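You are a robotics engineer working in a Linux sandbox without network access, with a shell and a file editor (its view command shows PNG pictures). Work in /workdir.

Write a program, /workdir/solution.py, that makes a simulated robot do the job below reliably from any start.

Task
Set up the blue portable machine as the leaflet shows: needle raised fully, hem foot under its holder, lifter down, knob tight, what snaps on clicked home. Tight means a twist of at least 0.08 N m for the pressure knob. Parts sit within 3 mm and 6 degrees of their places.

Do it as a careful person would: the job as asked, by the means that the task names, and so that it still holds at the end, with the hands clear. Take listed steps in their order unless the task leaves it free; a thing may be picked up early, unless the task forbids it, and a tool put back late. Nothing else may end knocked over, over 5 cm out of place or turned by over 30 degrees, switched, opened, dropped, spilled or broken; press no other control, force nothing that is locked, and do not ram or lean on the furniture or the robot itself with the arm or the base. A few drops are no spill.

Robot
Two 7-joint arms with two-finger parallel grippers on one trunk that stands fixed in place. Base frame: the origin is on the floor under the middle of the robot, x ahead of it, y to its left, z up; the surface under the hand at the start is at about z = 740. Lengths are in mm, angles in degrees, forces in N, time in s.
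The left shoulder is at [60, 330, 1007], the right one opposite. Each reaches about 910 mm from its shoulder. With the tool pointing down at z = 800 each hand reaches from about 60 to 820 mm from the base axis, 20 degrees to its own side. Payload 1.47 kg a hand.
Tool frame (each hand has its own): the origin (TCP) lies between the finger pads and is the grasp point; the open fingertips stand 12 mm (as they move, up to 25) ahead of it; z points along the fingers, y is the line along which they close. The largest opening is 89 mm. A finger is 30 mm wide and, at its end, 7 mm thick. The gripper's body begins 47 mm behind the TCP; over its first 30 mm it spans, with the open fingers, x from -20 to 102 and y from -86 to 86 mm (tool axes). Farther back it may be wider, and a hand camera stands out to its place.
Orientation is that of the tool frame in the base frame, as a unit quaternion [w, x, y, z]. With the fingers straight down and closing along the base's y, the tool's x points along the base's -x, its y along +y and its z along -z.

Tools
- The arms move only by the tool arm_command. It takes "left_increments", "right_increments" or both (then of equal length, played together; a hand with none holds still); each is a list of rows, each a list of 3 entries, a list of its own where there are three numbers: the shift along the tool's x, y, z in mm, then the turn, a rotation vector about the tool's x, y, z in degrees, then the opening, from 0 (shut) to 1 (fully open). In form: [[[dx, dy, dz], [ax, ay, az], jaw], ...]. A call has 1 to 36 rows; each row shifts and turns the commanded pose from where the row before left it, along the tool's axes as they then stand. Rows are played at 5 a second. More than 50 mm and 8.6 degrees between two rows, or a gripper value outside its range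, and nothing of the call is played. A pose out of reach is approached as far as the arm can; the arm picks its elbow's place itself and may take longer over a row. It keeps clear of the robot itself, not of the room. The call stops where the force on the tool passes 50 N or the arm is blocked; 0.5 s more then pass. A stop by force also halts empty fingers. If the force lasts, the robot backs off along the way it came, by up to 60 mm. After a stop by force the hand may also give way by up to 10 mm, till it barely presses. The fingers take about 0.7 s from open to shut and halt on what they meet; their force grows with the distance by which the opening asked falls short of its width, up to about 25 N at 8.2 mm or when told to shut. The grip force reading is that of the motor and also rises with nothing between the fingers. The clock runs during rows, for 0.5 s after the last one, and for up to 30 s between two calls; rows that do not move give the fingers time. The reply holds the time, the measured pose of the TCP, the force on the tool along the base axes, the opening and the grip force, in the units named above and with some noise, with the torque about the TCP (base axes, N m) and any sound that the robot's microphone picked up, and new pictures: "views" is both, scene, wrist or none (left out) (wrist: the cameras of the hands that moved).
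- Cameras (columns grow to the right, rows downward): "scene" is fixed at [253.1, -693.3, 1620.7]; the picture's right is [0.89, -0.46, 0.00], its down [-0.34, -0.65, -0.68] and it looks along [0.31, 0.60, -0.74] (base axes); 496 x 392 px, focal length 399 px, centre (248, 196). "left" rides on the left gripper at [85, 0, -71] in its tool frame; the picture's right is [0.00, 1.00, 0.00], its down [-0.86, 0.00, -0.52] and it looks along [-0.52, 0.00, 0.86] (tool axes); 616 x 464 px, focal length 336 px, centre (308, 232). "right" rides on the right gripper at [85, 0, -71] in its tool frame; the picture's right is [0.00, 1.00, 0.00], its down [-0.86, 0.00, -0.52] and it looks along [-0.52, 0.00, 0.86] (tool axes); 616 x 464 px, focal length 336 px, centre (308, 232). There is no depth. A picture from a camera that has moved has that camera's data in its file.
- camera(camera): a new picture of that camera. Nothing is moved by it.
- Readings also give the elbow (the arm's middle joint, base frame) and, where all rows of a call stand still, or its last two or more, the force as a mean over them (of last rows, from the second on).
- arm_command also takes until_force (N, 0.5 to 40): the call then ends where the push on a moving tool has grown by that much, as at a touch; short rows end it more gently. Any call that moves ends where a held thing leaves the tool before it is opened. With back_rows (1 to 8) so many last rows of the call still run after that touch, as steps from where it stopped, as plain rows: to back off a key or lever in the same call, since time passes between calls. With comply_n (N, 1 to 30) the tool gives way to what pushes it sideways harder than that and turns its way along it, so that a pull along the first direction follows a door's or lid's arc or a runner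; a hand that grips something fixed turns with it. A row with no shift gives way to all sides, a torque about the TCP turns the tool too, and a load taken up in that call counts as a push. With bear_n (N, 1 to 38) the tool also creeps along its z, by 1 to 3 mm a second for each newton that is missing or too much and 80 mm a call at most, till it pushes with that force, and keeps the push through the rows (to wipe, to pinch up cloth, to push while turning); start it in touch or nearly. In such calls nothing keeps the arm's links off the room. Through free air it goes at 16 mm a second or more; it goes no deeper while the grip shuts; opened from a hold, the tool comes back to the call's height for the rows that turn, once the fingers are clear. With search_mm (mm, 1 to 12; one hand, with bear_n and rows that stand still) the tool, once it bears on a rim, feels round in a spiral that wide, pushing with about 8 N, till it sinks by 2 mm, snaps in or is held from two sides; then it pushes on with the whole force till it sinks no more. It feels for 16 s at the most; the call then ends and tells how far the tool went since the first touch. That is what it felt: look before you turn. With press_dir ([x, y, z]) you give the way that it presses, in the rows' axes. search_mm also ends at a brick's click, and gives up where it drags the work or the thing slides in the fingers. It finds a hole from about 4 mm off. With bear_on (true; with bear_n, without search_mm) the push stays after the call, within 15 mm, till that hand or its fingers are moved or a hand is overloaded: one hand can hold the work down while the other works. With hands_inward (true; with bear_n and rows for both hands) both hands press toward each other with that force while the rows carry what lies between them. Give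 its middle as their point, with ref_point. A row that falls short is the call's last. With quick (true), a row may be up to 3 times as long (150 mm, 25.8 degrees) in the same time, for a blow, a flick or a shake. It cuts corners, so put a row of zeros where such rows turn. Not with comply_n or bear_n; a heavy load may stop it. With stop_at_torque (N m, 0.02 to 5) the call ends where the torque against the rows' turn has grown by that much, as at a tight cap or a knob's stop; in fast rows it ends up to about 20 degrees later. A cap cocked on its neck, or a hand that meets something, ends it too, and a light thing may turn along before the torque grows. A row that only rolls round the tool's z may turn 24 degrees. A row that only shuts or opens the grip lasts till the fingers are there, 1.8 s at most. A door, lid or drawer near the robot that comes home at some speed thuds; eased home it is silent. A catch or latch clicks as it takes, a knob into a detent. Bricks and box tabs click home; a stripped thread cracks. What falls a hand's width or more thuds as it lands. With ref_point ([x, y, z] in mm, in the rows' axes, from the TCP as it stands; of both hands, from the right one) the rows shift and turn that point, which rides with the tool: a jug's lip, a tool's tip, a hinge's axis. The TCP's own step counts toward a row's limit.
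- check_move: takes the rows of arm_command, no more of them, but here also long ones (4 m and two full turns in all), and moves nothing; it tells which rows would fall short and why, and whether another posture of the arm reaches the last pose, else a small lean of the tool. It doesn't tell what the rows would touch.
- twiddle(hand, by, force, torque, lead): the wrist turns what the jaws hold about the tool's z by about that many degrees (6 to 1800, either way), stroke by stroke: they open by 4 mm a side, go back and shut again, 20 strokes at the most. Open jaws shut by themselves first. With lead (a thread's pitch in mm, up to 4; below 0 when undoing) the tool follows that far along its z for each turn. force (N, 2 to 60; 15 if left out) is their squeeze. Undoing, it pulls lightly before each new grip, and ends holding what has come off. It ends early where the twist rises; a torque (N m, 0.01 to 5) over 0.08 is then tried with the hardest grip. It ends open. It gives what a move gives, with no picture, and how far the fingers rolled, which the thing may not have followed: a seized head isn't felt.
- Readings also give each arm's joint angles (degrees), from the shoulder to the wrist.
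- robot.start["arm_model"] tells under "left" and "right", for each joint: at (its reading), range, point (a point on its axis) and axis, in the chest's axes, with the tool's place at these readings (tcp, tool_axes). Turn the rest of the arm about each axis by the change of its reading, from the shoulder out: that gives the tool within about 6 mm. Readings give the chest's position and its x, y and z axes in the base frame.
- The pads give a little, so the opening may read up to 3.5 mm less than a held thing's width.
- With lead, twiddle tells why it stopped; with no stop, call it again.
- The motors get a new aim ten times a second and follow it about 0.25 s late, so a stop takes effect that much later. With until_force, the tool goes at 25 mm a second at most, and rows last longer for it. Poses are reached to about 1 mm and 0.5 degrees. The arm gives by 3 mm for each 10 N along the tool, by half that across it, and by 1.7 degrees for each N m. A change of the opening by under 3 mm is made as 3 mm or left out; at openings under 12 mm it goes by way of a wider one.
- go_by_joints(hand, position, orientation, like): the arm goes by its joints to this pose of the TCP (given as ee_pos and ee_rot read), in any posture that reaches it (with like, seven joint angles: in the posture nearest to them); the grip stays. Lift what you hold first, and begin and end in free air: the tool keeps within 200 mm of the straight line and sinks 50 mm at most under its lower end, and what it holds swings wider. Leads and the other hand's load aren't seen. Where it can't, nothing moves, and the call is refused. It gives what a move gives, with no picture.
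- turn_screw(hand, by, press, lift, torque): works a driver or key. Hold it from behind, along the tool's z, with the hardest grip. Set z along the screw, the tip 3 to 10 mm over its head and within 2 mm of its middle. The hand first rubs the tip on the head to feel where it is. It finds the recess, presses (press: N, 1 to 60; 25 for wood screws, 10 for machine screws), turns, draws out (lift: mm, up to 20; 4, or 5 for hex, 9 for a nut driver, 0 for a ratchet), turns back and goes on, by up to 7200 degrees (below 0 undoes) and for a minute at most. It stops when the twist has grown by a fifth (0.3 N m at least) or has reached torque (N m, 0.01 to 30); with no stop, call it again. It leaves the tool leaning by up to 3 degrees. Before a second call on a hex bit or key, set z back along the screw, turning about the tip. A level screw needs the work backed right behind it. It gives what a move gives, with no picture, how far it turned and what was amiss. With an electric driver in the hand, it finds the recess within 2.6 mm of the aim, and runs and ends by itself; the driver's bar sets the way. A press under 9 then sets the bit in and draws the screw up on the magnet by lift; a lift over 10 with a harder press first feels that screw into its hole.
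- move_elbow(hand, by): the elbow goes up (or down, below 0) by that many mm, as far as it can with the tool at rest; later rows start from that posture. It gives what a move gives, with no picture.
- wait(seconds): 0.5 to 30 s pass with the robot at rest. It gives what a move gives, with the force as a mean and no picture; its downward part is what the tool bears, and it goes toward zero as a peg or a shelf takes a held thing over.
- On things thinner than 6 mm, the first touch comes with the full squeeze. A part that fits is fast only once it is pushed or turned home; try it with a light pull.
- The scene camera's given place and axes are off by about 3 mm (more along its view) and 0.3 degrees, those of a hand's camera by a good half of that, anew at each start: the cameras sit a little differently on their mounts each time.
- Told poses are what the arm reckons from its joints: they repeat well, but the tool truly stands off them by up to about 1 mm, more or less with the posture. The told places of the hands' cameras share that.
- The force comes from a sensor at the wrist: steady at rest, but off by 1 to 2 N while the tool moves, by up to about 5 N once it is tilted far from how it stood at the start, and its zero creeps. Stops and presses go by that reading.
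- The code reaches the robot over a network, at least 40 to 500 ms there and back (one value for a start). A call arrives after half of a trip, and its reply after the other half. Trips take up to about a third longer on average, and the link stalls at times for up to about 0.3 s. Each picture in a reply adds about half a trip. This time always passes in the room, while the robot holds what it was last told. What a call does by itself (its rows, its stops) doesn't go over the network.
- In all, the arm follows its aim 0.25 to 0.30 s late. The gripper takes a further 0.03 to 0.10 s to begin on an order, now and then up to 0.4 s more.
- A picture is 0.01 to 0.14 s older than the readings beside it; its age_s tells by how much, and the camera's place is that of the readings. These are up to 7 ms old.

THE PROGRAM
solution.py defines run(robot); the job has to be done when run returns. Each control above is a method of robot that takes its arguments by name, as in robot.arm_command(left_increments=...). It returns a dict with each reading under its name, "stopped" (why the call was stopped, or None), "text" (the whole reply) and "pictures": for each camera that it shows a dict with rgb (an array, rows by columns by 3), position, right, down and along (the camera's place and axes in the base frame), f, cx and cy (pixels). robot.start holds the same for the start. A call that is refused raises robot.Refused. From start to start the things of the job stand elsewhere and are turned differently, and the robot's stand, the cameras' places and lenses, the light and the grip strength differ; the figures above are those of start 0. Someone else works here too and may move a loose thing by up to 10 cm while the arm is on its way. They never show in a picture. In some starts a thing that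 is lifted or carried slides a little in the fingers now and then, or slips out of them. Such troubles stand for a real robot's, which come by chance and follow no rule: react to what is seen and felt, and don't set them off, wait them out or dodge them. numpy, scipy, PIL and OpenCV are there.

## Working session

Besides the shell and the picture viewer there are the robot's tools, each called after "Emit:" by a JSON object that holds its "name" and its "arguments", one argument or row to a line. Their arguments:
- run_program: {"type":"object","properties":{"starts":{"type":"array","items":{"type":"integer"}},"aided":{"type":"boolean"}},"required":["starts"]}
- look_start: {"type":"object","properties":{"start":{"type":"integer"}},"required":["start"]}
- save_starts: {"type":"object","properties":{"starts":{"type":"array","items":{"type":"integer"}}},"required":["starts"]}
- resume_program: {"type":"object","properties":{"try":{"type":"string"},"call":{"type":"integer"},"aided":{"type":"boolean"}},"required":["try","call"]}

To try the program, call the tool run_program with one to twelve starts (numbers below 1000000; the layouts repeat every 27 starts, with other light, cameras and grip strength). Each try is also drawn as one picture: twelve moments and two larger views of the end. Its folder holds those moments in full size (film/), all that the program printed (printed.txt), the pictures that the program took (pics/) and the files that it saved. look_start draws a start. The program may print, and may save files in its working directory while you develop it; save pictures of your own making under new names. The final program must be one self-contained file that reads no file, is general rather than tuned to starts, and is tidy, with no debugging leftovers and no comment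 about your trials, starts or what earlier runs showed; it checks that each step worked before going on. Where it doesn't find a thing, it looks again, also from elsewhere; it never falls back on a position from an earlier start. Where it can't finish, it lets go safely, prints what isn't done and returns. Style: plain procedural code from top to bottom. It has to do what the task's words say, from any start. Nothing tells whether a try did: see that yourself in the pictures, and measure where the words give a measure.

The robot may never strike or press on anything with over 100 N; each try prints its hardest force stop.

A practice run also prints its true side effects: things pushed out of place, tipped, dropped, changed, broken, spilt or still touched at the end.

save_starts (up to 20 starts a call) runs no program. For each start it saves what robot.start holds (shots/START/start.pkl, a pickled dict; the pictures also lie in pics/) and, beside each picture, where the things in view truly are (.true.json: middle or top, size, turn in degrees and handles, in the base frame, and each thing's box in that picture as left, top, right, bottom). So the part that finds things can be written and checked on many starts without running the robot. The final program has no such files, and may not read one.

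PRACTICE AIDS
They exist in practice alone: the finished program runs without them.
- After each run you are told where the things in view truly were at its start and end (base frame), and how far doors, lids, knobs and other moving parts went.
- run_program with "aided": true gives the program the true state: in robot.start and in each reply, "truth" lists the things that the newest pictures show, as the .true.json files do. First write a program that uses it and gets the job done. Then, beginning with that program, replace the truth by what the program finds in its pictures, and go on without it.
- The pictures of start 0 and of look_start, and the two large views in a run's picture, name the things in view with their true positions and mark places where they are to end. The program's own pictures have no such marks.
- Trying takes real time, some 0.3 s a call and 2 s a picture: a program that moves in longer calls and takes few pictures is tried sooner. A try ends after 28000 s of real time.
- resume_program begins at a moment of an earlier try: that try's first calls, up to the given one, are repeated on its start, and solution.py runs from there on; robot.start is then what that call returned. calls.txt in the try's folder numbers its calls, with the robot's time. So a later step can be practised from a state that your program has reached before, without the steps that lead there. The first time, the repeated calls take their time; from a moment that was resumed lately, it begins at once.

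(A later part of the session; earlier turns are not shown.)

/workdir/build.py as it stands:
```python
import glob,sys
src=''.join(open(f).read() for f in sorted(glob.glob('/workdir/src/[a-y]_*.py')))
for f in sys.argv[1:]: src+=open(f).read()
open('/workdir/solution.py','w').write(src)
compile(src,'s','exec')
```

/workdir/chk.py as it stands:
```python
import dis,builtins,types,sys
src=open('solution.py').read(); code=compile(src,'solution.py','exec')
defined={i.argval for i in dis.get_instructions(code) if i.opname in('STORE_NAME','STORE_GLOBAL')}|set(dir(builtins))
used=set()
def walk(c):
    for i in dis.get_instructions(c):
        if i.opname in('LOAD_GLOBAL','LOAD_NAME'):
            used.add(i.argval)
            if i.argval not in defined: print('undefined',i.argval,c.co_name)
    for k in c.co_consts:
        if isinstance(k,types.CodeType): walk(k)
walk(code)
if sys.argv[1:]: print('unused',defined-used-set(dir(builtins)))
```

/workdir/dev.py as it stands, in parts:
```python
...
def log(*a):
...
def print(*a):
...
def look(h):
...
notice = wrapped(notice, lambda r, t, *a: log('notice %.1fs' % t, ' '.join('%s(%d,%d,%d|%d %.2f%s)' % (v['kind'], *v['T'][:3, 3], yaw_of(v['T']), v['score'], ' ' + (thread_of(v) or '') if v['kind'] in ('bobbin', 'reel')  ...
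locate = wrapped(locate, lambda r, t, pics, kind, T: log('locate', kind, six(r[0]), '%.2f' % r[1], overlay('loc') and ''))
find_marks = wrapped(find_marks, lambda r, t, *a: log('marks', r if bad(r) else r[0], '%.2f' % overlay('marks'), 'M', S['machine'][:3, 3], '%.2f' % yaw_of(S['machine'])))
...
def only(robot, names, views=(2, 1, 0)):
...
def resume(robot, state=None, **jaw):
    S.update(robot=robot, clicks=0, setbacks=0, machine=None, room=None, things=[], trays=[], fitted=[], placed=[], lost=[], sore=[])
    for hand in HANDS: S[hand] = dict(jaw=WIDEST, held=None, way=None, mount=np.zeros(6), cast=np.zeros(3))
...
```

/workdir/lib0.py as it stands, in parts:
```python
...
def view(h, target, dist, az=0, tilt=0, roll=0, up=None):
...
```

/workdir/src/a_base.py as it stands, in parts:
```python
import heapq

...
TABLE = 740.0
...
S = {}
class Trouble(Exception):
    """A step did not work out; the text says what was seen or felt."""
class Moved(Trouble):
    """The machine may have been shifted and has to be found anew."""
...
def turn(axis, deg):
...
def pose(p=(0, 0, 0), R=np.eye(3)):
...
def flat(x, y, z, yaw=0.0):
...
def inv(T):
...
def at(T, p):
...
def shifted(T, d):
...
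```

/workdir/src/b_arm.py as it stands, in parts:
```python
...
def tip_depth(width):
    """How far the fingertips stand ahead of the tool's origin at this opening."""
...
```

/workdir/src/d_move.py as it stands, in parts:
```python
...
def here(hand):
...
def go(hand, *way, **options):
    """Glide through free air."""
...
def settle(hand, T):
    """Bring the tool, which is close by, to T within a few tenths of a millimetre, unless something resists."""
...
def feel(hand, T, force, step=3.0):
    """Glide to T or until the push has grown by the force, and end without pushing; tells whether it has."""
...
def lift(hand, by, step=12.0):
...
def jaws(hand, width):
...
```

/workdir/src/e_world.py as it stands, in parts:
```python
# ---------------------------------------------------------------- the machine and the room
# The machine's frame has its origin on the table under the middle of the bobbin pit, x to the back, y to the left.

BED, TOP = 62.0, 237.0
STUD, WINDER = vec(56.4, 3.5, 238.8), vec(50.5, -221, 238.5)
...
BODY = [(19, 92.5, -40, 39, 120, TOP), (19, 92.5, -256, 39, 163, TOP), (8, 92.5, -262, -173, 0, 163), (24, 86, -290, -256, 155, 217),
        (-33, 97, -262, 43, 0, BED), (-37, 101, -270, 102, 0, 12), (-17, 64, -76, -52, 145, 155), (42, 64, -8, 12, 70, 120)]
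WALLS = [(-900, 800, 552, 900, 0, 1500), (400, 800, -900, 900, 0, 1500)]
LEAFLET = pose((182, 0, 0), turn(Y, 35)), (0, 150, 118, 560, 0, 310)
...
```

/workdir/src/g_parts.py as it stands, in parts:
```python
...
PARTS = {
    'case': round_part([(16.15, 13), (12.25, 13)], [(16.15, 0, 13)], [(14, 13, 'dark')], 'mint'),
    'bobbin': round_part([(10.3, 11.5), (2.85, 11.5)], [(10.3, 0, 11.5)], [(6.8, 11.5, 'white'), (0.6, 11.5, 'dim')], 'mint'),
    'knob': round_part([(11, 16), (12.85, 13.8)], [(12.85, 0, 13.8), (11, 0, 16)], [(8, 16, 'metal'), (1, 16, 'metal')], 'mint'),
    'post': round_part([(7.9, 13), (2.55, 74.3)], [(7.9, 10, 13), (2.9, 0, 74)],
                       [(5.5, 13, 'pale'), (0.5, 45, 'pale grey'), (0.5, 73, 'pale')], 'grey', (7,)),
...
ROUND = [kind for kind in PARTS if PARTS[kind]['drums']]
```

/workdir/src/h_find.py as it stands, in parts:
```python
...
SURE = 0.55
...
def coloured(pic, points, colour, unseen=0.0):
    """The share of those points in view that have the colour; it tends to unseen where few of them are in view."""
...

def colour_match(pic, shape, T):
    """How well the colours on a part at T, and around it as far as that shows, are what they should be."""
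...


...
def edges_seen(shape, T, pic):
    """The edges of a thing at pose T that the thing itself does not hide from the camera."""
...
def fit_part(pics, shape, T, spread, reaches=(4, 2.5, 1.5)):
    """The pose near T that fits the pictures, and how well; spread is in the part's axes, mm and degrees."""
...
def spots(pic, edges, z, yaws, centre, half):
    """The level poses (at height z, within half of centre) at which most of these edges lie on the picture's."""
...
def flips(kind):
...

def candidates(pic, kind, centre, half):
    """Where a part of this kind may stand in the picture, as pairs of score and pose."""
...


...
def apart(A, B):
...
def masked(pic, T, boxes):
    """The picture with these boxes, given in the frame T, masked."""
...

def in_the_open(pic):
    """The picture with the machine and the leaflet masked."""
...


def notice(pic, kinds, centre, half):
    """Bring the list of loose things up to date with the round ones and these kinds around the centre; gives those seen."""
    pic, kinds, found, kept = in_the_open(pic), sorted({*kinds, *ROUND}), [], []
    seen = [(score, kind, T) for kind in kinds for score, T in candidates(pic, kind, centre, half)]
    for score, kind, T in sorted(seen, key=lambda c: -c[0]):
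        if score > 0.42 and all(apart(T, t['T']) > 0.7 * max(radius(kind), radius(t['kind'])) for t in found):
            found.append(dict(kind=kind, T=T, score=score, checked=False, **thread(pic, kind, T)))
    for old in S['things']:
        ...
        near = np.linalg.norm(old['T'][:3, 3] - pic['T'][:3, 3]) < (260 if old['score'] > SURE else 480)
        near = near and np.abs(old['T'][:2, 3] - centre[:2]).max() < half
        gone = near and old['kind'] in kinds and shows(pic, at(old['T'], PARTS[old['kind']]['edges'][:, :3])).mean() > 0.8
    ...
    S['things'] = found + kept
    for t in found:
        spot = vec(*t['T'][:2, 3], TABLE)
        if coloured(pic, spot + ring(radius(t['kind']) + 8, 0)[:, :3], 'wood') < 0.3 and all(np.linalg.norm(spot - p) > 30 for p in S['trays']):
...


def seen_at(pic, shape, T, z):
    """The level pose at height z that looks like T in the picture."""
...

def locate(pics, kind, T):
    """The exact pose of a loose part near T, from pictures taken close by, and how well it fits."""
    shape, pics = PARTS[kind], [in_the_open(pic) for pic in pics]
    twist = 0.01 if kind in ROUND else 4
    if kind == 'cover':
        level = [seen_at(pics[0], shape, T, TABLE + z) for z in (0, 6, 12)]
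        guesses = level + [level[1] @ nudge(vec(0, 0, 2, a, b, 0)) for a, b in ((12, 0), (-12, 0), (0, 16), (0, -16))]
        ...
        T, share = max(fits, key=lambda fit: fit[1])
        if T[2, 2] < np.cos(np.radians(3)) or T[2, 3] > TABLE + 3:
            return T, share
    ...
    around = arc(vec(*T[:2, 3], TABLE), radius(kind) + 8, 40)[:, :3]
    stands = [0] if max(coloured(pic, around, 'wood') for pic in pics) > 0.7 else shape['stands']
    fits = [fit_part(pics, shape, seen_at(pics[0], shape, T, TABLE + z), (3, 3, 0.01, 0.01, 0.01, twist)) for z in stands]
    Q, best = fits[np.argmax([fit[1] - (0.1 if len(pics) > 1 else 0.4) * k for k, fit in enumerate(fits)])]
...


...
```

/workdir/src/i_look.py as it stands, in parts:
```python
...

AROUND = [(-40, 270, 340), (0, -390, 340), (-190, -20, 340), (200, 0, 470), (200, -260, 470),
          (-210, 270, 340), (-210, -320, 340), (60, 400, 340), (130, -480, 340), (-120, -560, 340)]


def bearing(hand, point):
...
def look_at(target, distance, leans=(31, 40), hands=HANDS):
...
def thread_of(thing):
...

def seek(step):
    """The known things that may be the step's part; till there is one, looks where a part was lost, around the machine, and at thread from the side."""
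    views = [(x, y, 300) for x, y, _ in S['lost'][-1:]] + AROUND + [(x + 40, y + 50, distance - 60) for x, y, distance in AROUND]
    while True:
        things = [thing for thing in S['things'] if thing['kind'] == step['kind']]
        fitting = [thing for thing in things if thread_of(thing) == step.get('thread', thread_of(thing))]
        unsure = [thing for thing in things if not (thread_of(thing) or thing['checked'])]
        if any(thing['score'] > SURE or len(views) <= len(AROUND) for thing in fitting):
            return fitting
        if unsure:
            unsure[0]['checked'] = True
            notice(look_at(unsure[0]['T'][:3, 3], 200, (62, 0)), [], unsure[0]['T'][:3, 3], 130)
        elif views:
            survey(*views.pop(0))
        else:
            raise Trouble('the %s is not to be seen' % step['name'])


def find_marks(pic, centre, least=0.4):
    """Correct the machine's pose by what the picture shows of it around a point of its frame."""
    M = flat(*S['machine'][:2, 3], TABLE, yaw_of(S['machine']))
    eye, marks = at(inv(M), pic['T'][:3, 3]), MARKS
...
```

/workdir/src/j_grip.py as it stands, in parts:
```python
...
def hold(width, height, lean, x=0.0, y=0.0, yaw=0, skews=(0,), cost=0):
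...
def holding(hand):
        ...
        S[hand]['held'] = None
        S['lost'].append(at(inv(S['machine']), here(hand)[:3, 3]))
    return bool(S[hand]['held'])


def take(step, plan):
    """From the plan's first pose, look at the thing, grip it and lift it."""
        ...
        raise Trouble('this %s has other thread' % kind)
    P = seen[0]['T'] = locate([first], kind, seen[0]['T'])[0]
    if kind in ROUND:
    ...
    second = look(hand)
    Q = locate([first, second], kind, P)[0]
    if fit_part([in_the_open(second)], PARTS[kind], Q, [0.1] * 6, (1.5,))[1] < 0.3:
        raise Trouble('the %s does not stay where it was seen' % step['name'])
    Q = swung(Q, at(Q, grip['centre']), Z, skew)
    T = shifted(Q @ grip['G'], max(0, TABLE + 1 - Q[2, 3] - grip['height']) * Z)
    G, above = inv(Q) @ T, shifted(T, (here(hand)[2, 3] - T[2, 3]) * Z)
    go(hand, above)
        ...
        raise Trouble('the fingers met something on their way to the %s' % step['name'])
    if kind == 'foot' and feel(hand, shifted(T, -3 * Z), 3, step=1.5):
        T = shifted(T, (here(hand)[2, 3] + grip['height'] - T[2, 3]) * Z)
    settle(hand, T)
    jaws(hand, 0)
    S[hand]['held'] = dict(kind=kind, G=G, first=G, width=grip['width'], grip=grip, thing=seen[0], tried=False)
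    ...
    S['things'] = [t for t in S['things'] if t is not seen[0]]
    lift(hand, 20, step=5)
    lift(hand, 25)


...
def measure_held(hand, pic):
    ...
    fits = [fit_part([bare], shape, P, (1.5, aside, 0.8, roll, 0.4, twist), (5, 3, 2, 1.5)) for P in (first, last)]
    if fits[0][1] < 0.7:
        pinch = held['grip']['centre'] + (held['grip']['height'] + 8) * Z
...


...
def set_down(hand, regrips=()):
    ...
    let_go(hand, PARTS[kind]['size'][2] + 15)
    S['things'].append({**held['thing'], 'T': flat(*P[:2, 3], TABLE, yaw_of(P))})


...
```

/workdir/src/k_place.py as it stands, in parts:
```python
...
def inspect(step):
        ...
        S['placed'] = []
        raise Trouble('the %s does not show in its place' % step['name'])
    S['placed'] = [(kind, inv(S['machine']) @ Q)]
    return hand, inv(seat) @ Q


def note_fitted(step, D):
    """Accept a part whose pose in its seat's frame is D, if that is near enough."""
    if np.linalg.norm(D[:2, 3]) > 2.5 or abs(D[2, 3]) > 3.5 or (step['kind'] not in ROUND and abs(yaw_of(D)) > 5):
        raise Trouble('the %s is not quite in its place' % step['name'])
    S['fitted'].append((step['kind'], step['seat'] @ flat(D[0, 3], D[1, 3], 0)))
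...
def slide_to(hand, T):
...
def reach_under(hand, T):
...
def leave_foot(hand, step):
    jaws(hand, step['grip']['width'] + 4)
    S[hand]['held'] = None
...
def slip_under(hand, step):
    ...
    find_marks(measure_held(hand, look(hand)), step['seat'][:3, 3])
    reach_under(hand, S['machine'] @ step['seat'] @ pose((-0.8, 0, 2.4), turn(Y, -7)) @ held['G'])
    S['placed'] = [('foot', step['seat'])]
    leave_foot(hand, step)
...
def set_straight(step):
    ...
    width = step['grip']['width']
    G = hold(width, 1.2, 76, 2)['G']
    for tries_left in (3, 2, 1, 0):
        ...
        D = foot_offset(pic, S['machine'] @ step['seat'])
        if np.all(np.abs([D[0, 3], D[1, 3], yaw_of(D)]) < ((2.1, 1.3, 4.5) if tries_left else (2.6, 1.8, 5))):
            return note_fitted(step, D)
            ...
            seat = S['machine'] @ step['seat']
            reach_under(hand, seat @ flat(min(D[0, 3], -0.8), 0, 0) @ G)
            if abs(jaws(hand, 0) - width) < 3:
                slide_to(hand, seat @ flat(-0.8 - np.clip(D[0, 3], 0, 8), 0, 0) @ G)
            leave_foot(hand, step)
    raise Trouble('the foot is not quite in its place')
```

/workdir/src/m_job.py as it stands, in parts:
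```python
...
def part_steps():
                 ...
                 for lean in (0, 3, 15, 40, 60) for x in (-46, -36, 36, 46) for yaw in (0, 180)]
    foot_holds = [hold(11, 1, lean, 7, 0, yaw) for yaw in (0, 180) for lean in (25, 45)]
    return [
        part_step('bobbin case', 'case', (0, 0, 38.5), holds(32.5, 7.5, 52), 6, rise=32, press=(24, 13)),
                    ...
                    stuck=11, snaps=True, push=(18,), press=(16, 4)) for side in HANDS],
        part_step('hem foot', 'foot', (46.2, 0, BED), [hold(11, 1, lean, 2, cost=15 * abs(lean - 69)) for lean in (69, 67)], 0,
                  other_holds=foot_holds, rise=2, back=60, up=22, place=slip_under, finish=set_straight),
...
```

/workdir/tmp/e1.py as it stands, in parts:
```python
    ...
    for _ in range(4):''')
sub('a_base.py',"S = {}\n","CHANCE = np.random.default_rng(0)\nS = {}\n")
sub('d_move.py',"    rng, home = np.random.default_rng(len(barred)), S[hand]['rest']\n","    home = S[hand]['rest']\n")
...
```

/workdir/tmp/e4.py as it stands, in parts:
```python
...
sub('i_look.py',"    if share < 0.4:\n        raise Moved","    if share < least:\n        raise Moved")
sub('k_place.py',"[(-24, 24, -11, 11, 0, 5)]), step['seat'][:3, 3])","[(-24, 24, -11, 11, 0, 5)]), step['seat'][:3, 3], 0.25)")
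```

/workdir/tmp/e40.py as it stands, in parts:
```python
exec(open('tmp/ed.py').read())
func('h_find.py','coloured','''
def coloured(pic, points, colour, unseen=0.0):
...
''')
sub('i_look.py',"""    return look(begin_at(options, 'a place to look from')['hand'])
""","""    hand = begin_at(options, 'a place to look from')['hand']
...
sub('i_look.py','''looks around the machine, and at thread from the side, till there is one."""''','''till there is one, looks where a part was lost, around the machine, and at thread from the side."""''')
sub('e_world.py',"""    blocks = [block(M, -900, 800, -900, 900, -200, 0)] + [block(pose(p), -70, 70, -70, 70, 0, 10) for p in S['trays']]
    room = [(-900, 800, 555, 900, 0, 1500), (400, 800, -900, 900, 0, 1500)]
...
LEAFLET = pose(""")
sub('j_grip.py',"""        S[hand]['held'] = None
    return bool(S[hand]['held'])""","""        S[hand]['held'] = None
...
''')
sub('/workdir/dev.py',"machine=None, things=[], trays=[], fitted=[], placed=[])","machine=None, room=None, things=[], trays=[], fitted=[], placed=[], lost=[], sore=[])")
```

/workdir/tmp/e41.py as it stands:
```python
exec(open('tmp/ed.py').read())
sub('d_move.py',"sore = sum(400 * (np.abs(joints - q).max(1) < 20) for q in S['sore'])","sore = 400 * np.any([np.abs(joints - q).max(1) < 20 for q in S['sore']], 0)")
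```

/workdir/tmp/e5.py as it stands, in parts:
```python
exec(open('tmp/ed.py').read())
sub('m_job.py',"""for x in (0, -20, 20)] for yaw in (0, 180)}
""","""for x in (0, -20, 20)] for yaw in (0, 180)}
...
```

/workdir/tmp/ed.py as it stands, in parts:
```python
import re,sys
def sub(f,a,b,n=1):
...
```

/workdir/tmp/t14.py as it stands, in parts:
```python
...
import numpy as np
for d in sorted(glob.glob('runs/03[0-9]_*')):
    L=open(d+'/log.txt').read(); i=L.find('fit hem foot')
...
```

View /workdir/tmp/o.png

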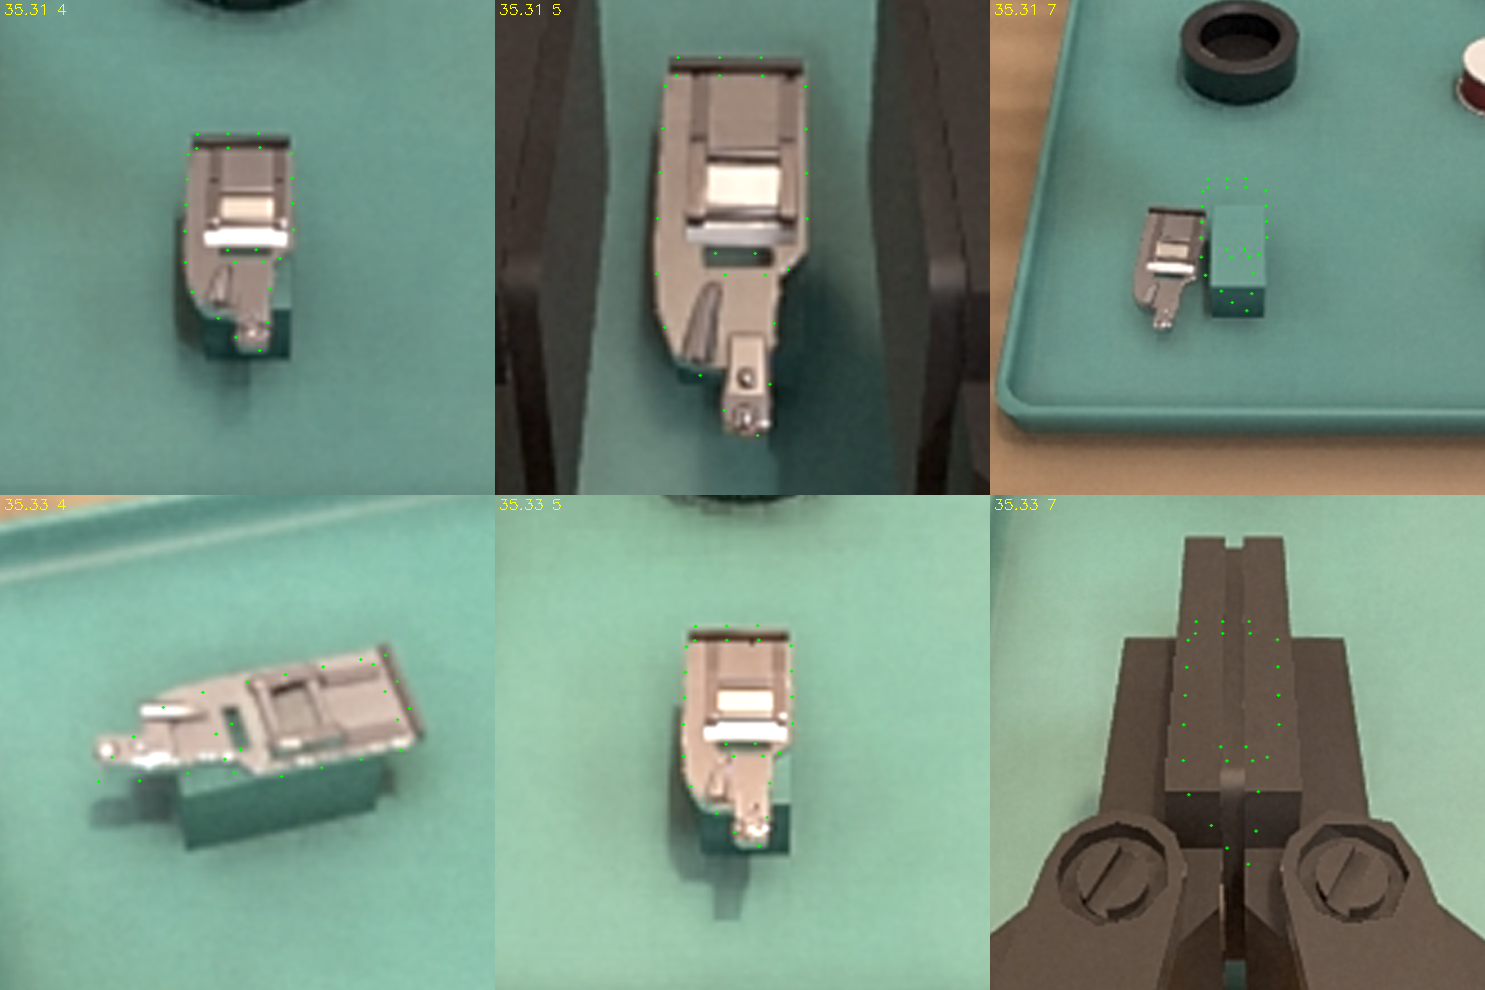

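```bash
cd /workdir && cat > tmp/e42.py <<'E'
exec(open('tmp/ed.py').read())
# ---- decks
sub('e_world.py',"WALLS = [","""DECKS = {0: (-900, 900, -900, 900), 12: (-37, 101, 43, 102), BED: (-33, 97, -262, 100), TOP: (19, 92.5, -256, 39)}
WALLS = [""")
sub('e_world.py',"x to the back, y to the left.\n","x to the back, y to the left.\n# DECKS are the heights at which a loose part may lie, the table's and the machine's, with their bounds.\n")
func('h_find.py','colour_match','''
def colour_match(pic, shape, T, deck):
    """How well the colours on a part at T, and on the table around it as far as that shows, are what they should be."""
    patches = [(at(T, p[:, :3]), colour) for p, colour in shape['patches'] if not (deck and 'wood' in colour)]
    return np.prod([min(1.0, 0.1 + 1.4 * coloured(pic, p, colour, 0.5 * ('wood' in colour))) for p, colour in patches])
''')
func('h_find.py','candidates','''
def on_deck(T, deck):
    x, y, _ = at(inv(S['machine']), T[:3, 3])
    return DECKS[deck][0] < x < DECKS[deck][1] and DECKS[deck][2] < y < DECKS[deck][3]


def candidates(pic, kind, centre, half, deck):
    """Where a part of this kind may stand in the picture, as pairs of score and pose."""
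    shape, out = PARTS[kind], []
    main = shape['edges'][np.abs(shape['edges'][:, 2] - shape['level']) < 1.9]
    lean = 8 if kind == 'cover' else 0.1
    places = spots(pic, main, TABLE + (deck or shape['stands'][0]) + shape['level'], shape['yaws'], centre, half)
    places = [P @ flat(0, 0, -shape['level'], yaw) for P in places if on_deck(P, deck) for yaw in flips(kind)]
    for T in [T for T in places if colour_match(pic, shape, T, deck) > 0.2][:8]:
        T, share = fit_part([pic], shape, T, (3, 3, 1 if deck else 5, lean, lean, 0.01 if kind in ROUND else 5), (5, 3, 2, 1.5))
        support = edge_support(pic, placed(T, edges_seen(shape, T, pic)))
        out.append((np.sqrt(support * share) * colour_match(pic, shape, T, deck) * (0.8 if kind == 'knob' else 1), T))
    return out
''')
func('h_find.py','in_the_open','''
def in_the_open(pic, deck=0):
    """The picture with the leaflet masked, and all of the machine that stands higher than the deck."""
    for kind, T in S['fitted']:
        pic = masked(pic, S['machine'] @ T, [box for box in PARTS[kind]['boxes'] if T[2, 3] + box[5] > deck + 1])
    return masked(masked(pic, S['machine'], [box for box in BODY if box[5] > deck]), S['machine'] @ LEAFLET[0], LEAFLET[1:])
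''')
sub('h_find.py','''def notice(pic, kinds, centre, half):
    """Bring the list of loose things up to date with the round ones and these kinds around the centre; gives those seen."""
    pic, kinds, found, kept = in_the_open(pic), sorted({*kinds, *ROUND}), [], []
    seen = [(score, kind, T) for kind in kinds for score, T in candidates(pic, kind, centre, half)]''','''def notice(pic, kinds, centre, half, deck=0):
    """Bring the list of loose things up to date with these kinds around the centre, on the table also the round ones; gives those seen."""
    pic, kinds, found, kept = in_the_open(pic, deck), sorted({*kinds, *([] if deck else ROUND)}), [], []
    seen = [(score, kind, T) for kind in kinds for score, T in candidates(pic, kind, centre, half, deck)]''')
sub('h_find.py',"found.append(dict(kind=kind, T=T, score=score,","found.append(dict(kind=kind, T=T, deck=deck, score=score,")
sub('h_find.py',"near = near and np.abs(","near = near and old['deck'] == deck and np.abs(")
sub('h_find.py',"    for t in found:\n        spot","    for t in [] if deck else found:\n        spot")
sub('h_find.py',"def locate(pics, kind, T):","def locate(pics, kind, T, deck):")
sub('h_find.py',"shape, pics = PARTS[kind], [in_the_open(pic) for pic in pics]","shape, pics, floor = PARTS[kind], [in_the_open(pic, deck) for pic in pics], TABLE + deck")
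sub('h_find.py',"T, TABLE + z) for z in (0, 6, 12)]","T, floor + z) for z in (0, 6, 12)]")
sub('h_find.py',"or T[2, 3] > TABLE + 3:","or T[2, 3] > floor + 3:")
sub('h_find.py',"stands = [0] if max(","stands = [0] if deck or max(")
sub('h_find.py',"seen_at(pics[0], shape, T, TABLE + z), (3","seen_at(pics[0], shape, T, floor + z), (3")
sub('i_look.py',"""AROUND = [(-40, 270, 340), (0, -390, 340), (-190, -20, 340), (200, 0, 470), (200, -260, 470),
          (-210, 270, 340), (-210, -320, 340), (60, 400, 340), (130, -480, 340), (-120, -560, 340)]
""","""AROUND = [(-40, 270, 340), (0, -390, 340), (-190, -20, 340), (200, 0, 470), (200, -260, 470),
          (-210, 270, 340), (-210, -320, 340), (60, 400, 340), (130, -480, 340), (-120, -560, 340)]
ON_MACHINE = [(10, 10, 210, BED), (10, -140, 230, BED), (55, -50, 230, TOP), (55, -170, 230, TOP), (30, 75, 230, 12)]
""")
func('i_look.py','survey','''
def survey(x, y, distance, deck=0, kinds=PARTS):
    """Look for loose things around a point of the machine's frame."""
    target = at(S['machine'], (x, y, deck))
    leans = (52, 60) if deck == BED else (40, 31, 48) if x > 150 else (31, 40)
    try:
        notice(look_at(target, distance, leans), kinds if deck else PARTS, target, 230, deck)
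    except Trouble as trouble:
        print('A view is left out:', trouble)
''')
func('i_look.py','seek','''
def seek(step):
    """The known things that may be the step's part; till there is one, looks around, first where a part was last lost."""
    views = [(*view, 0) for view in AROUND] + ON_MACHINE
    if S['lost'] is not None:
        views = sorted(views + [(*S['lost'][:2], 300, 0)], key=lambda view: np.linalg.norm(S['lost'][:2] - view[:2]))
    views += [(x + 40, y + 50, distance - 60, 0) for x, y, distance in AROUND]
    while True:
        things = [thing for thing in S['things'] if thing['kind'] == step['kind']]
        fitting = [thing for thing in things if thread_of(thing) == step.get('thread', thread_of(thing))]
        unsure = [thing for thing in things if not (thread_of(thing) or thing['checked'])]
        if any(thing['score'] > SURE or len(views) <= len(AROUND) for thing in fitting):
            return fitting
        if unsure:
            unsure[0]['checked'], spot = True, unsure[0]['T'][:3, 3]
            notice(look_at(spot, 200, (62, 0)), [step['kind']], spot, 130, unsure[0]['deck'])
        elif views:
            survey(*views.pop(0), [step['kind']])
        else:
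            raise Trouble('the %s is not to be seen' % step['name'])
''')
sub('i_look.py',"lost=[], sore=[])","lost=None, sore=[])")
sub('/workdir/dev.py',"lost=[], sore=[])","lost=None, sore=[])")
sub('/workdir/dev.py',"lambda r, t, pics, kind, T: log('locate'","lambda r, t, pics, kind, *a: log('locate'")
sub('j_grip.py',"S['lost'].append(at(inv(S['machine']), here(hand)[:3, 3]))","S['lost'] = at(inv(S['machine']), here(hand)[:3, 3])")
# ---- take
sub('j_grip.py',"def take(step, plan):",'''def over_ground(hand, T):
    """T, where the fingertips are meant to be a millimetre over the ground, with its height put right by touching that."""
    if feel(hand, shifted(here(hand), (T[2, 3] - 3.5 - here(hand)[2, 3]) * Z), 3, step=1.5):
        return shifted(T, (here(hand)[2, 3] + 1 - T[2, 3]) * Z)
    return T


def take(step, plan):''')
sub('j_grip.py',"""step['kind']
    first = look(hand)
    seen = [t for t in notice(first, [kind], thing['T'][:3, 3], 130) if""","""step['kind']
    first, deck = look(hand), thing['deck']
    seen = [t for t in notice(first, [kind], thing['T'][:3, 3], 130, deck) if""")
sub('j_grip.py',"locate([first], kind, seen[0]['T'])[0]","locate([first], kind, seen[0]['T'], deck)[0]")
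sub('j_grip.py',"locate([first, second], kind, P)[0]","locate([first, second], kind, P, deck)[0]")
sub('j_grip.py',"in_the_open(second)]","in_the_open(second, deck)]")
sub('j_grip.py',"    T = shifted(Q @ grip['G'], max(0, TABLE + 1 - Q[2, 3] - grip['height']) * Z)\n","    too_low = TABLE + (deck or 4 * (Q[2, 3] > TABLE + 2)) + 1 - Q[2, 3] - grip['height']\n    T = shifted(Q @ grip['G'], max(0, too_low) * Z)\n")
sub('j_grip.py',"""    if kind == 'foot' and feel(hand, shifted(T, -3 * Z), 3, step=1.5):
        T = shifted(T, (here(hand)[2, 3] + grip['height'] - T[2, 3]) * Z)
    settle(hand, T)
""","""    settle(hand, over_ground(hand, T) if kind == 'foot' and too_low > -1 else T)
""")
sub('j_grip.py',"""    lift(hand, 20, step=5)
    lift(hand, 25)
""","""    go(hand, above, step=5)
    go(hand, plan['way'][0] if deck else shifted(T, max(45, above[2, 3] - T[2, 3]) * Z), step=12)
""")
sub('j_grip.py',"    if fits[0][1] < 0.7:","    if fits[0][1] < 0.7 and kind != 'foot':")
sub('j_grip.py',"{**held['thing'], 'T': flat(","{**held['thing'], 'deck': 0, 'T': flat(")
# ---- placing
sub('k_place.py',"""        raise Trouble('the %s does not show in its place' % step['name'])
    S['placed'] = [(kind, inv(S['machine']) @ Q)]
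    return hand, inv(seat) @ Q
""","""        raise Moved('the %s does not show in its place' % step['name'])
    if apart(seat, Q) > 1.5:
        with contextlib.suppress(Moved):
            find_marks(masked(pic, Q, PARTS[kind]['boxes']), step['seat'][:3, 3])
    S['placed'] = [(kind, inv(S['machine']) @ Q)]
    return hand, inv(S['machine'] @ step['seat']) @ Q
""")
sub('a_base.py',"import heapq","import contextlib\nimport heapq")
sub('k_place.py',"raise Trouble('the %s is not quite in its place' % step['name'])","raise Moved('the %s is not quite in its place' % step['name'])")
sub('k_place.py',"    if np.linalg.norm(D[:2, 3]) > 2.5 or","    if np.linalg.norm(D[:2, 3]) > 2.8 or")
sub('k_place.py',"""    reach_under(hand, S['machine'] @ step['seat'] @ pose((-0.8, 0, 2.4), turn(Y, -7)) @ held['G'])
""","""    fingertips = at(held['G'], (-15, 0, tip_depth(held['width'])))
    reach_under(hand, S['machine'] @ step['seat'] @ pose((-0.2, 0, max(2.4, 1.8 - fingertips[2])), turn(Y, -7)) @ held['G'])
""")
sub('k_place.py',"G = hold(width, 1.2, 76, 2)['G']","G = hold(width, 1, 76, 2)['G']")
sub('k_place.py',"((2.1, 1.3, 4.5) if tries_left else (2.6, 1.8, 5))","(2.6, 1.3 if tries_left else 1.8, 4.5)")
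sub('k_place.py',"""            reach_under(hand, seat @ flat(min(D[0, 3], -0.8), 0, 0) @ G)
            if abs(jaws(hand, 0) - width) < 3:
                slide_to(hand, seat @ flat(-0.8 - np.clip(D[0, 3], 0, 8), 0, 0) @ G)
""","""            T = seat @ flat(min(D[0, 3], -0.5), 0, 0) @ G
            go(hand, shifted(T, 2 * Z - 12 * seat[:3, 0]), step=8)
            T = over_ground(hand, T)
            reach_under(hand, T)
            if abs(jaws(hand, 0) - width) < 3:
                slide_to(hand, shifted(T, (-0.5 - min(D[0, 3], 8)) * seat[:3, 0]))
""")
sub('m_job.py',"""    foot_holds = [hold(11, 1, lean, 7, 0, yaw) for yaw in (0, 180) for lean in (25, 45)]
""","""    foot_holds = [hold(12.5, -1.5, lean, 7, 0, yaw, range(-30, 31, 10), cost=lean) for yaw in (0, 180) for lean in (10, 25, 45, 60)]
""")
sub('m_job.py',"[hold(11, 1, lean, 2, cost=15","[hold(12.5, -1.5, lean, 2, cost=15")
E
python3 tmp/e42.py; cat > x10.py <<'E'

def run(robot):
    only(robot, ['raise_needle', 'hem foot', 'lower_lifter'], (0,))
E
python3 build.py dev.py x10.py; python3 chk.py; grep -n "too_low" src/j_grip.py
```

```text
78:    too_low = TABLE + (deck or 4 * (Q[2, 3] > TABLE + 2)) + 1 - Q[2, 3] - grip['height']
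79:    T = shifted(Q @ grip['G'], max(0, too_low) * Z)
85:    settle(hand, over_ground(hand, T) if kind == 'foot' and too_low > -1 else T)
```

```bash
cd /workdir && python3 - <<'E'
exec(open('tmp/ed.py').read())
sub('k_place.py',"jaws(hand, step['grip']['width'] + 4)","jaws(hand, step['grip']['width'] + 5)")
E
python3 build.py dev.py x10.py; python3 chk.py
```

```text
(no output)
```

Emit:
{"name": "run_program", "arguments": {
  "starts": [31,33,18,17,8]
}}

```text
start 31: the program ran to its end; ended at 373 s after 210 calls; force stops 0; side effects: none; picture: runs/036_start31/film.png
truly, at the start (base frame, mm): bobbin case middle [595.0, 290.0, 750.0], turned -90.0 degrees; wound bobbin middle [585.0, 220.0, 750.0], turned -90.0 degrees; bed extension middle [432.0, 64.0, 765.0], turned 171.0 degrees; rolled hem foot middle [519.0, 291.0, 758.0], turned -90.0 degrees; spool felt middle [510.0, -363.0, 754.0], turned -99.0 degrees; cotton reel middle [634.0, -383.0, 765.0], turned -99.0 degrees; spool felt middle [500.0, -427.0, 754.0], turned -99.0 degrees; cotton reel middle [624.0, -447.0, 765.0], turned -99.0 degrees; hook cover middle [317.0, 171.0, 746.0], turned 162.0 degrees; unwound bobbin middle [525.0, 220.0, 750.0], turned -90.0 degrees; pressure knob middle [637.0, 203.0, 752.0], turned -90.0 degrees; spool post middle [693.0, -392.0, 784.0], turned -99.0 degrees; spool cap middle [572.0, -373.0, 751.0], turned -99.0 degrees; spool post middle [685.0, -442.0, 784.0], turned -99.0 degrees; spool cap middle [561.0, -437.0, 751.0], turned -99.0 degrees; foot lifter middle [611.0, -27.0, 890.0], turned to 0.1 degrees (shut 0.0, open 50.0)
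truly, at the end (base frame, mm): bobbin case middle [595.0, 290.0, 750.0], turned -90.0 degrees; wound bobbin middle [585.0, 220.0, 750.0], turned -90.0 degrees; bed extension middle [432.0, 64.0, 765.0], turned 171.0 degrees; rolled hem foot middle [639.0, 36.0, 805.0], turned -92.0 degrees; spool felt middle [510.0, -363.0, 754.0], turned -99.0 degrees; cotton reel middle [634.0, -383.0, 765.0], turned -99.0 degrees; spool felt middle [500.0, -427.0, 754.0], turned -99.0 degrees; cotton reel middle [624.0, -447.0, 765.0], turned -99.0 degrees; hook cover middle [317.0, 171.0, 746.0], turned 162.0 degrees; unwound bobbin middle [525.0, 220.0, 750.0], turned -90.0 degrees; pressure knob middle [637.0, 203.0, 752.0], turned -90.0 degrees; spool post middle [693.0, -392.0, 784.0], turned -99.0 degrees; spool cap middle [572.0, -373.0, 751.0], turned -99.0 degrees; spool post middle [685.0, -442.0, 784.0], turned -99.0 degrees; spool cap middle [561.0, -437.0, 751.0], turned -99.0 degrees; balance wheel middle [647.0, -239.0, 926.0], turned to 99.6 degrees (shut 0.0, open 200.0)
truly, parts that move: foot lifter turns from 0 (shut) to 50 (open) degrees: 0.1 at the start, 0.1 to 49.9 on the way, 49.9 at the end; balance wheel turns from 0 (shut) to 200 (open) degrees: -0 at the start, -0 to 99.6 on the way, 99.6 at the end; foot holder slides from 0 (shut) to 9 (open) mm: 0 at the start, 0 to 9 on the way, 9 at the end
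Trying again: the foot does not show in its place
Trying again: stopped (right hand): the held thing left the tool; the commanded pose is now the measured one

start 33: the program ran to its end; ended at 157 s after 96 calls; force stops 0; side effects: none; picture: runs/036_start33/film.png
truly, at the start (base frame, mm): bobbin case middle [564.0, 325.0, 750.0], turned -82.0 degrees; wound bobbin middle [564.0, 255.0, 750.0], turned -82.0 degrees; bed extension middle [426.0, -125.0, 765.0], turned 164.0 degrees; rolled hem foot middle [489.0, 316.0, 758.0], turned -82.0 degrees; spool felt middle [442.0, -397.0, 754.0], turned -70.0 degrees; cotton reel middle [559.0, -353.0, 765.0], turned -70.0 degrees; spool felt middle [465.0, -458.0, 754.0], turned -70.0 degrees; cotton reel middle [582.0, -414.0, 765.0], turned -70.0 degrees; hook cover middle [421.0, 35.0, 746.0], turned 2.0 degrees; unwound bobbin middle [504.0, 246.0, 750.0], turned -82.0 degrees; pressure knob middle [618.0, 245.0, 752.0], turned -82.0 degrees; spool post middle [616.0, -332.0, 784.0], turned -70.0 degrees; spool cap middle [500.0, -375.0, 751.0], turned -70.0 degrees; spool post middle [633.0, -379.0, 784.0], turned -70.0 degrees; spool cap middle [523.0, -436.0, 751.0], turned -70.0 degrees; balance wheel middle [648.0, -239.0, 926.0], turned to -0.0 degrees (shut 0.0, open 200.0)
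truly, at the end (base frame, mm): bed extension middle [426.0, -125.0, 765.0], turned 164.0 degrees; rolled hem foot middle [639.0, 36.0, 805.0], turned -90.0 degrees; spool felt middle [442.0, -397.0, 754.0], turned -70.0 degrees; cotton reel middle [559.0, -353.0, 765.0], turned -70.0 degrees; spool felt middle [465.0, -458.0, 754.0], turned -70.0 degrees; cotton reel middle [582.0, -414.0, 765.0], turned -70.0 degrees; hook cover middle [421.0, 35.0, 746.0], turned 2.0 degrees; unwound bobbin middle [504.0, 246.0, 750.0], turned -82.0 degrees; pressure knob middle [618.0, 245.0, 752.0], turned -82.0 degrees; spool post middle [616.0, -332.0, 784.0], turned -70.0 degrees; spool cap middle [500.0, -375.0, 751.0], turned -70.0 degrees; spool post middle [633.0, -379.0, 784.0], turned -70.0 degrees; spool cap middle [523.0, -436.0, 751.0], turned -70.0 degrees; balance wheel middle [647.0, -239.0, 926.0], turned to 99.2 degrees (shut 0.0, open 200.0); spool parts tray middle [542.0, -408.0, 748.0], turned -70.0 degrees; hook parts tray middle [579.0, 292.0, 748.0], turned -82.0 degrees
truly, parts that move: balance wheel turns from 0 (shut) to 200 (open) degrees: -0 at the start, -0 to 99.2 on the way, 99.2 at the end; foot lifter turns from 0 (shut) to 50 (open) degrees: 0.1 at the start, 0.1 to 49.9 on the way, 49.9 at the end; foot holder slides from 0 (shut) to 9 (open) mm: 0 at the start, 0 to 0 on the way, 0 at the end

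start 18: the program ran to its end; ended at 192 s after 115 calls; force stops 0; side effects: none; picture: runs/036_start18/film.png
truly, at the start (base frame, mm): bobbin case middle [661.0, 230.0, 750.0], turned -89.0 degrees; wound bobbin middle [652.0, 160.0, 750.0], turned -89.0 degrees; bed extension middle [508.0, -218.0, 765.0], turned -119.0 degrees; rolled hem foot middle [585.0, 231.0, 758.0], turned -89.0 degrees; spool felt middle [626.0, -394.0, 754.0], turned -75.0 degrees; cotton reel middle [746.0, -362.0, 765.0], turned -75.0 degrees; spool felt middle [642.0, -457.0, 754.0], turned -75.0 degrees; cotton reel middle [763.0, -425.0, 765.0], turned -75.0 degrees; hook cover middle [595.0, 351.0, 746.0], turned -165.0 degrees; unwound bobbin middle [592.0, 160.0, 750.0], turned -89.0 degrees; pressure knob middle [704.0, 144.0, 752.0], turned -89.0 degrees; spool post middle [805.0, -347.0, 784.0], turned -75.0 degrees; spool cap middle [686.0, -378.0, 751.0], turned -75.0 degrees; spool post middle [817.0, -396.0, 784.0], turned -75.0 degrees; spool cap middle [702.0, -441.0, 751.0], turned -75.0 degrees; foot lifter middle [661.0, -76.0, 890.0], turned to 0.1 degrees (shut 0.0, open 50.0)
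truly, at the end (base frame, mm): wound bobbin middle [652.0, 160.0, 750.0], turned -89.0 degrees; bed extension middle [508.0, -218.0, 765.0], turned -119.0 degrees; rolled hem foot middle [690.0, -14.0, 805.0], turned -91.0 degrees; spool felt middle [626.0, -394.0, 754.0], turned -75.0 degrees; cotton reel middle [746.0, -362.0, 765.0], turned -75.0 degrees; spool felt middle [642.0, -457.0, 754.0], turned -75.0 degrees; cotton reel middle [763.0, -425.0, 765.0], turned -75.0 degrees; pressure knob middle [704.0, 144.0, 752.0], turned -89.0 degrees; spool post middle [805.0, -347.0, 784.0], turned -75.0 degrees; spool cap middle [686.0, -378.0, 751.0], turned -75.0 degrees; spool post middle [817.0, -396.0, 784.0], turned -75.0 degrees; spool cap middle [702.0, -441.0, 751.0], turned -75.0 degrees; balance wheel middle [699.0, -289.0, 926.0], turned to 101.2 degrees (shut 0.0, open 200.0); portable machine middle [676.0, -96.0, 866.0], turned -90.0 degrees; foot lifter middle [678.0, -77.0, 855.0], turned to 49.9 degrees (shut 0.0, open 50.0)
truly, parts that move: foot lifter turns from 0 (shut) to 50 (open) degrees: 0.1 at the start, 0.1 to 49.9 on the way, 49.9 at the end; balance wheel turns from 0 (shut) to 200 (open) degrees: -0 at the start, -0 to 101.4 on the way, 101.2 at the end; foot holder slides from 0 (shut) to 9 (open) mm: 0 at the start, 0 to 0 on the way, 0 at the end

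start 17: the program ran to its end; ended at 155 s after 102 calls; force stops 0; side effects: none; picture: runs/036_start17/film.png
truly, at the start (base frame, mm): bobbin case middle [558.0, 367.0, 750.0], turned -102.0 degrees; wound bobbin middle [535.0, 300.0, 750.0], turned -102.0 degrees; bed extension middle [489.0, -32.0, 765.0], turned -126.0 degrees; rolled hem foot middle [485.0, 383.0, 758.0], turned -102.0 degrees; spool felt middle [576.0, -248.0, 754.0], turned -93.0 degrees; cotton reel middle [701.0, -254.0, 765.0], turned -93.0 degrees; spool felt middle [573.0, -313.0, 754.0], turned -93.0 degrees; cotton reel middle [698.0, -319.0, 765.0], turned -93.0 degrees; hook cover middle [664.0, 278.0, 756.0], turned 48.0 degrees; unwound bobbin middle [476.0, 312.0, 750.0], turned -102.0 degrees; pressure knob middle [582.0, 273.0, 752.0], turned -102.0 degrees; spool post middle [761.0, -257.0, 784.0], turned -93.0 degrees; spool cap middle [638.0, -251.0, 751.0], turned -93.0 degrees; spool post middle [759.0, -307.0, 784.0], turned -93.0 degrees; spool cap middle [635.0, -316.0, 751.0], turned -93.0 degrees; balance wheel middle [698.0, -189.0, 926.0], turned to -0.0 degrees (shut 0.0, open 200.0)
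truly, at the end (base frame, mm): bobbin case middle [558.0, 367.0, 750.0], turned -102.0 degrees; bed extension middle [489.0, -32.0, 765.0], turned -126.0 degrees; rolled hem foot middle [689.0, 86.0, 805.0], turned -90.0 degrees; spool felt middle [576.0, -248.0, 754.0], turned -93.0 degrees; cotton reel middle [701.0, -254.0, 765.0], turned -93.0 degrees; spool felt middle [573.0, -313.0, 754.0], turned -93.0 degrees; cotton reel middle [698.0, -319.0, 765.0], turned -93.0 degrees; hook cover middle [664.0, 278.0, 756.0], turned 48.0 degrees; pressure knob middle [582.0, 273.0, 752.0], turned -102.0 degrees; spool post middle [761.0, -257.0, 784.0], turned -93.0 degrees; spool cap middle [638.0, -251.0, 751.0], turned -93.0 degrees; spool post middle [759.0, -307.0, 784.0], turned -93.0 degrees; spool cap middle [635.0, -316.0, 751.0], turned -93.0 degrees; balance wheel middle [698.0, -189.0, 926.0], turned to 100.5 degrees (shut 0.0, open 200.0); hook parts tray middle [561.0, 331.0, 748.0], turned -102.0 degrees; spool parts tray middle [664.0, -297.0, 748.0], turned -93.0 degrees
truly, parts that move: balance wheel turns from 0 (shut) to 200 (open) degrees: -0 at the start, -0 to 100.5 on the way, 100.5 at the end; foot lifter turns from 0 (shut) to 50 (open) degrees: 0.1 at the start, 0.1 to 49.9 on the way, 49.9 at the end; foot holder slides from 0 (shut) to 9 (open) mm: 0 at the start, 0 to 9 on the way, 9 at the end

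start 8: the program ran to its end; ended at 394 s after 240 calls; force stops 0; side effects: none; picture: runs/036_start8/film.png
truly, at the start (base frame, mm): bobbin case middle [615.0, 352.0, 750.0], turned -73.0 degrees; wound bobbin middle [626.0, 282.0, 750.0], turned -73.0 degrees; bed extension middle [411.0, 33.0, 765.0], turned -44.0 degrees; rolled hem foot middle [543.0, 331.0, 758.0], turned -73.0 degrees; spool felt middle [569.0, -252.0, 754.0], turned -102.0 degrees; cotton reel middle [692.0, -277.0, 765.0], turned -102.0 degrees; spool felt middle [556.0, -315.0, 754.0], turned -102.0 degrees; cotton reel middle [679.0, -341.0, 765.0], turned -102.0 degrees; hook cover middle [483.0, 393.0, 752.0], turned 174.0 degrees; unwound bobbin middle [569.0, 264.0, 750.0], turned -73.0 degrees; pressure knob middle [681.0, 281.0, 752.0], turned -73.0 degrees; spool post middle [751.0, -289.0, 784.0], turned -102.0 degrees; spool cap middle [630.0, -264.0, 751.0], turned -102.0 degrees; spool post middle [741.0, -338.0, 784.0], turned -102.0 degrees; spool cap middle [617.0, -328.0, 751.0], turned -102.0 degrees; brass bush middle [555.0, -677.0, 749.0], turned -90.0 degrees
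truly, at the end (base frame, mm): bobbin case middle [615.0, 352.0, 750.0], turned -73.0 degrees; wound bobbin middle [626.0, 282.0, 750.0], turned -73.0 degrees; bed extension middle [411.0, 33.0, 765.0], turned -44.0 degrees; rolled hem foot middle [692.0, 79.0, 805.0], turned -77.0 degrees; spool felt middle [569.0, -252.0, 754.0], turned -102.0 degrees; cotton reel middle [692.0, -277.0, 765.0], turned -102.0 degrees; spool felt middle [556.0, -315.0, 754.0], turned -102.0 degrees; cotton reel middle [679.0, -341.0, 765.0], turned -102.0 degrees; hook cover middle [483.0, 393.0, 752.0], turned 174.0 degrees; unwound bobbin middle [569.0, 264.0, 750.0], turned -73.0 degrees; pressure knob middle [681.0, 281.0, 752.0], turned -73.0 degrees; spool post middle [751.0, -289.0, 784.0], turned -102.0 degrees; spool cap middle [630.0, -264.0, 751.0], turned -102.0 degrees; spool post middle [741.0, -338.0, 784.0], turned -102.0 degrees; spool cap middle [617.0, -328.0, 751.0], turned -102.0 degrees; balance wheel middle [698.0, -190.0, 926.0], turned to 101.4 degrees (shut 0.0, open 200.0)
truly, parts that move: balance wheel turns from 0 (shut) to 200 (open) degrees: -0 at the start, -0 to 101.4 on the way, 101.4 at the end; foot lifter turns from 0 (shut) to 50 (open) degrees: 0.1 at the start, 0.1 to 36.9 on the way, 36.3 at the end; foot holder slides from 0 (shut) to 9 (open) mm: 0 at the start, 0 to 6.6 on the way, 6.5 at the end
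Trying again: the lifter does not go all the way down
Trying again: the lifter does not go all the way down
Trying again: the lifter does not go all the way down
Trying again: the lifter does not go all the way down
Trying again: the lifter does not go all the way down
Trying again: the lifter does not go all the way down
Trying again: the lifter does not go all the way down
Trying again: the lifter does not go all the way down
Not done: lower_lifter the lifter does not go all the way down
```

```bash
cd /workdir && sed -i "s/runs\/03\[0-9\]_\*/runs\/'+__import__('sys').argv[1]+'_*/" tmp/t14.py && python3 tmp/t14.py 036; for s in 31 33 18 17 8; do echo == $s; python3 lg.py 36.$s | sed -n '/fit hem foot/,/lower_lifter/p' | grep -v "^[0-9]* notice [0-9.]*s *$" | grep -E "held|offset|Trying|heard|notice|stopped" | cut -c1-130; done
```

```text
036_start17 lean 66 zf 756 dz 21.7 w 14.3 
036_start18 lean 69 zf 756 dz 21.6 w 14.5 
036_start31 lean 69 zf 756 dz 21.6 w 14.4  lean 9 zf 740 dz 28.6 w 10.4 touch DROP lean 68 zf 740 dz 24.3 w 10.4 touch
036_start33 lean 68 zf 756 dz 21.8 w 14.5 
036_start8 lean 69 zf 756 dz 22.4 w 14.5 
== 31
48 notice 2.3s bobbin(584,220,743|0 1.00 red) bobbin(525,220,743|0 1.00 ) foot(519,290,753|1 0.82) case(595,290,742|0 0.78) knob(6
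65 held moved [0.1 -0. -0.5 -0. 0.1 0.] 0.58
68 held moved [0.2 -0. -0.4 0. 0.1 -0.] 0.51
85 foot offset [-1. -1.5 0. 0. 0. 0.]
106 foot offset the foot does not show in its place
106 !! Trying again: the foot does not show in its place
 #108 t188 r [439.9 -313.1 1129.9] F [-0.6 0.7 0.] tz 0.00 w 17.9 heard: thud
111 notice 4.2s bobbin(585,220,744|0 1.00 red) bobbin(525,220,745|0 1.00 ) case(594,290,748|0 0.71) knob(636,203,744|0 0.67)
116 notice 4.0s post(691,-392,747|0 0.98) felt(509,-363,750|0 0.88) reel(622,-446,745|0 0.87 yellow) reel(632,-382,745|0 0.86 ) fe
119 notice 3.7s bobbin(583,219,744|0 1.00 red) bobbin(524,220,743|0 1.00 ) extension(431,63,740|-98 0.97) foot(507,-187,755|-126 0
123 notice 2.5s foot(513,-197,740|-126 0.60)
141 held moved [-0.7 0. -0.6 -0. 0.1 -0.] 0.63
 #144 t259 r [444.4 -30.2 864.3] F [-1.7 -0.1 -1.4] tz 0.02 w 0 stopped (right hand): the held thing left the tool
144 begin_at a bare place on the table 0.3s stopped (right hand): the held thing left the tool; the commanded pose is now the meas
144 !! Trying again: stopped (right hand): the held thing left the tool; the commanded pose is now the measured one
148 notice 5.4s extension(431,63,740|-98 0.92) foot(449,-42,750|41 0.81)
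153 notice 2.2s foot(444,-48,751|40 0.56)
173 held moved [0.8 0. -0. -0. 0. -0.] 0.60
176 held moved [0.9 0. -0. 0. 0. -0.] 0.57
193 foot offset [1. 0.5 0. 0. 0. 0.]
== 33
49 notice 2.4s bobbin(562,254,743|0 1.00 red) bobbin(503,246,743|0 1.00 ) case(564,324,741|0 0.84) foot(489,314,753|9 0.81) knob(6
65 held moved [0.6 -0. -0.1 0. 0.1 0.] 0.62
68 held moved [0.7 -0. -0.2 0. 0.1 -0.] 0.54
75 foot offset [0. -0.5 0. 0. 0. 0.]
== 18
61 notice 2.4s bobbin(651,160,744|0 1.00 red) bobbin(591,159,744|0 1.00 ) foot(586,229,754|1 0.80) case(662,230,742|0 0.80) knob(7
78 held moved [0.1 -0. 0.4 0. -0.1 -0.] 0.43
81 held moved [0.9 -0. 0.6 0. -0.1 -0.] 0.61
95 foot offset [1. 0. 0. 0. 0. 0.]
== 17
50 notice 2.4s bobbin(535,300,744|0 1.00 red) case(559,367,743|0 0.93) foot(485,382,754|-10 0.92) knob(583,273,743|0 0.67)
63 held moved [0.2 -0. -0.3 0. 0.1 0.] 0.58
66 held moved [0.2 -0. -0.3 -0. 0.1 0.] 0.53
82 foot offset [0. 0. 0. 0. 0. 0.]
== 8
50 notice 2.4s bobbin(624,281,744|0 1.00 red) bobbin(567,264,743|0 1.00 ) foot(542,329,754|17 0.81) case(615,351,742|0 0.81) knob(
68 held moved [0.6 0. -0.3 -0. 0.1 0.] 0.57
71 held moved [0.6 -0. -0.4 -0. 0.1 -0.] 0.46
86 foot offset [1. -1.5 0. 0. 0. 0.]
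104 foot offset [2. -2.5 0. 0. 0. 10.]
119 foot offset [-0.5 -0.5 0. 0. 0. 0.]
```

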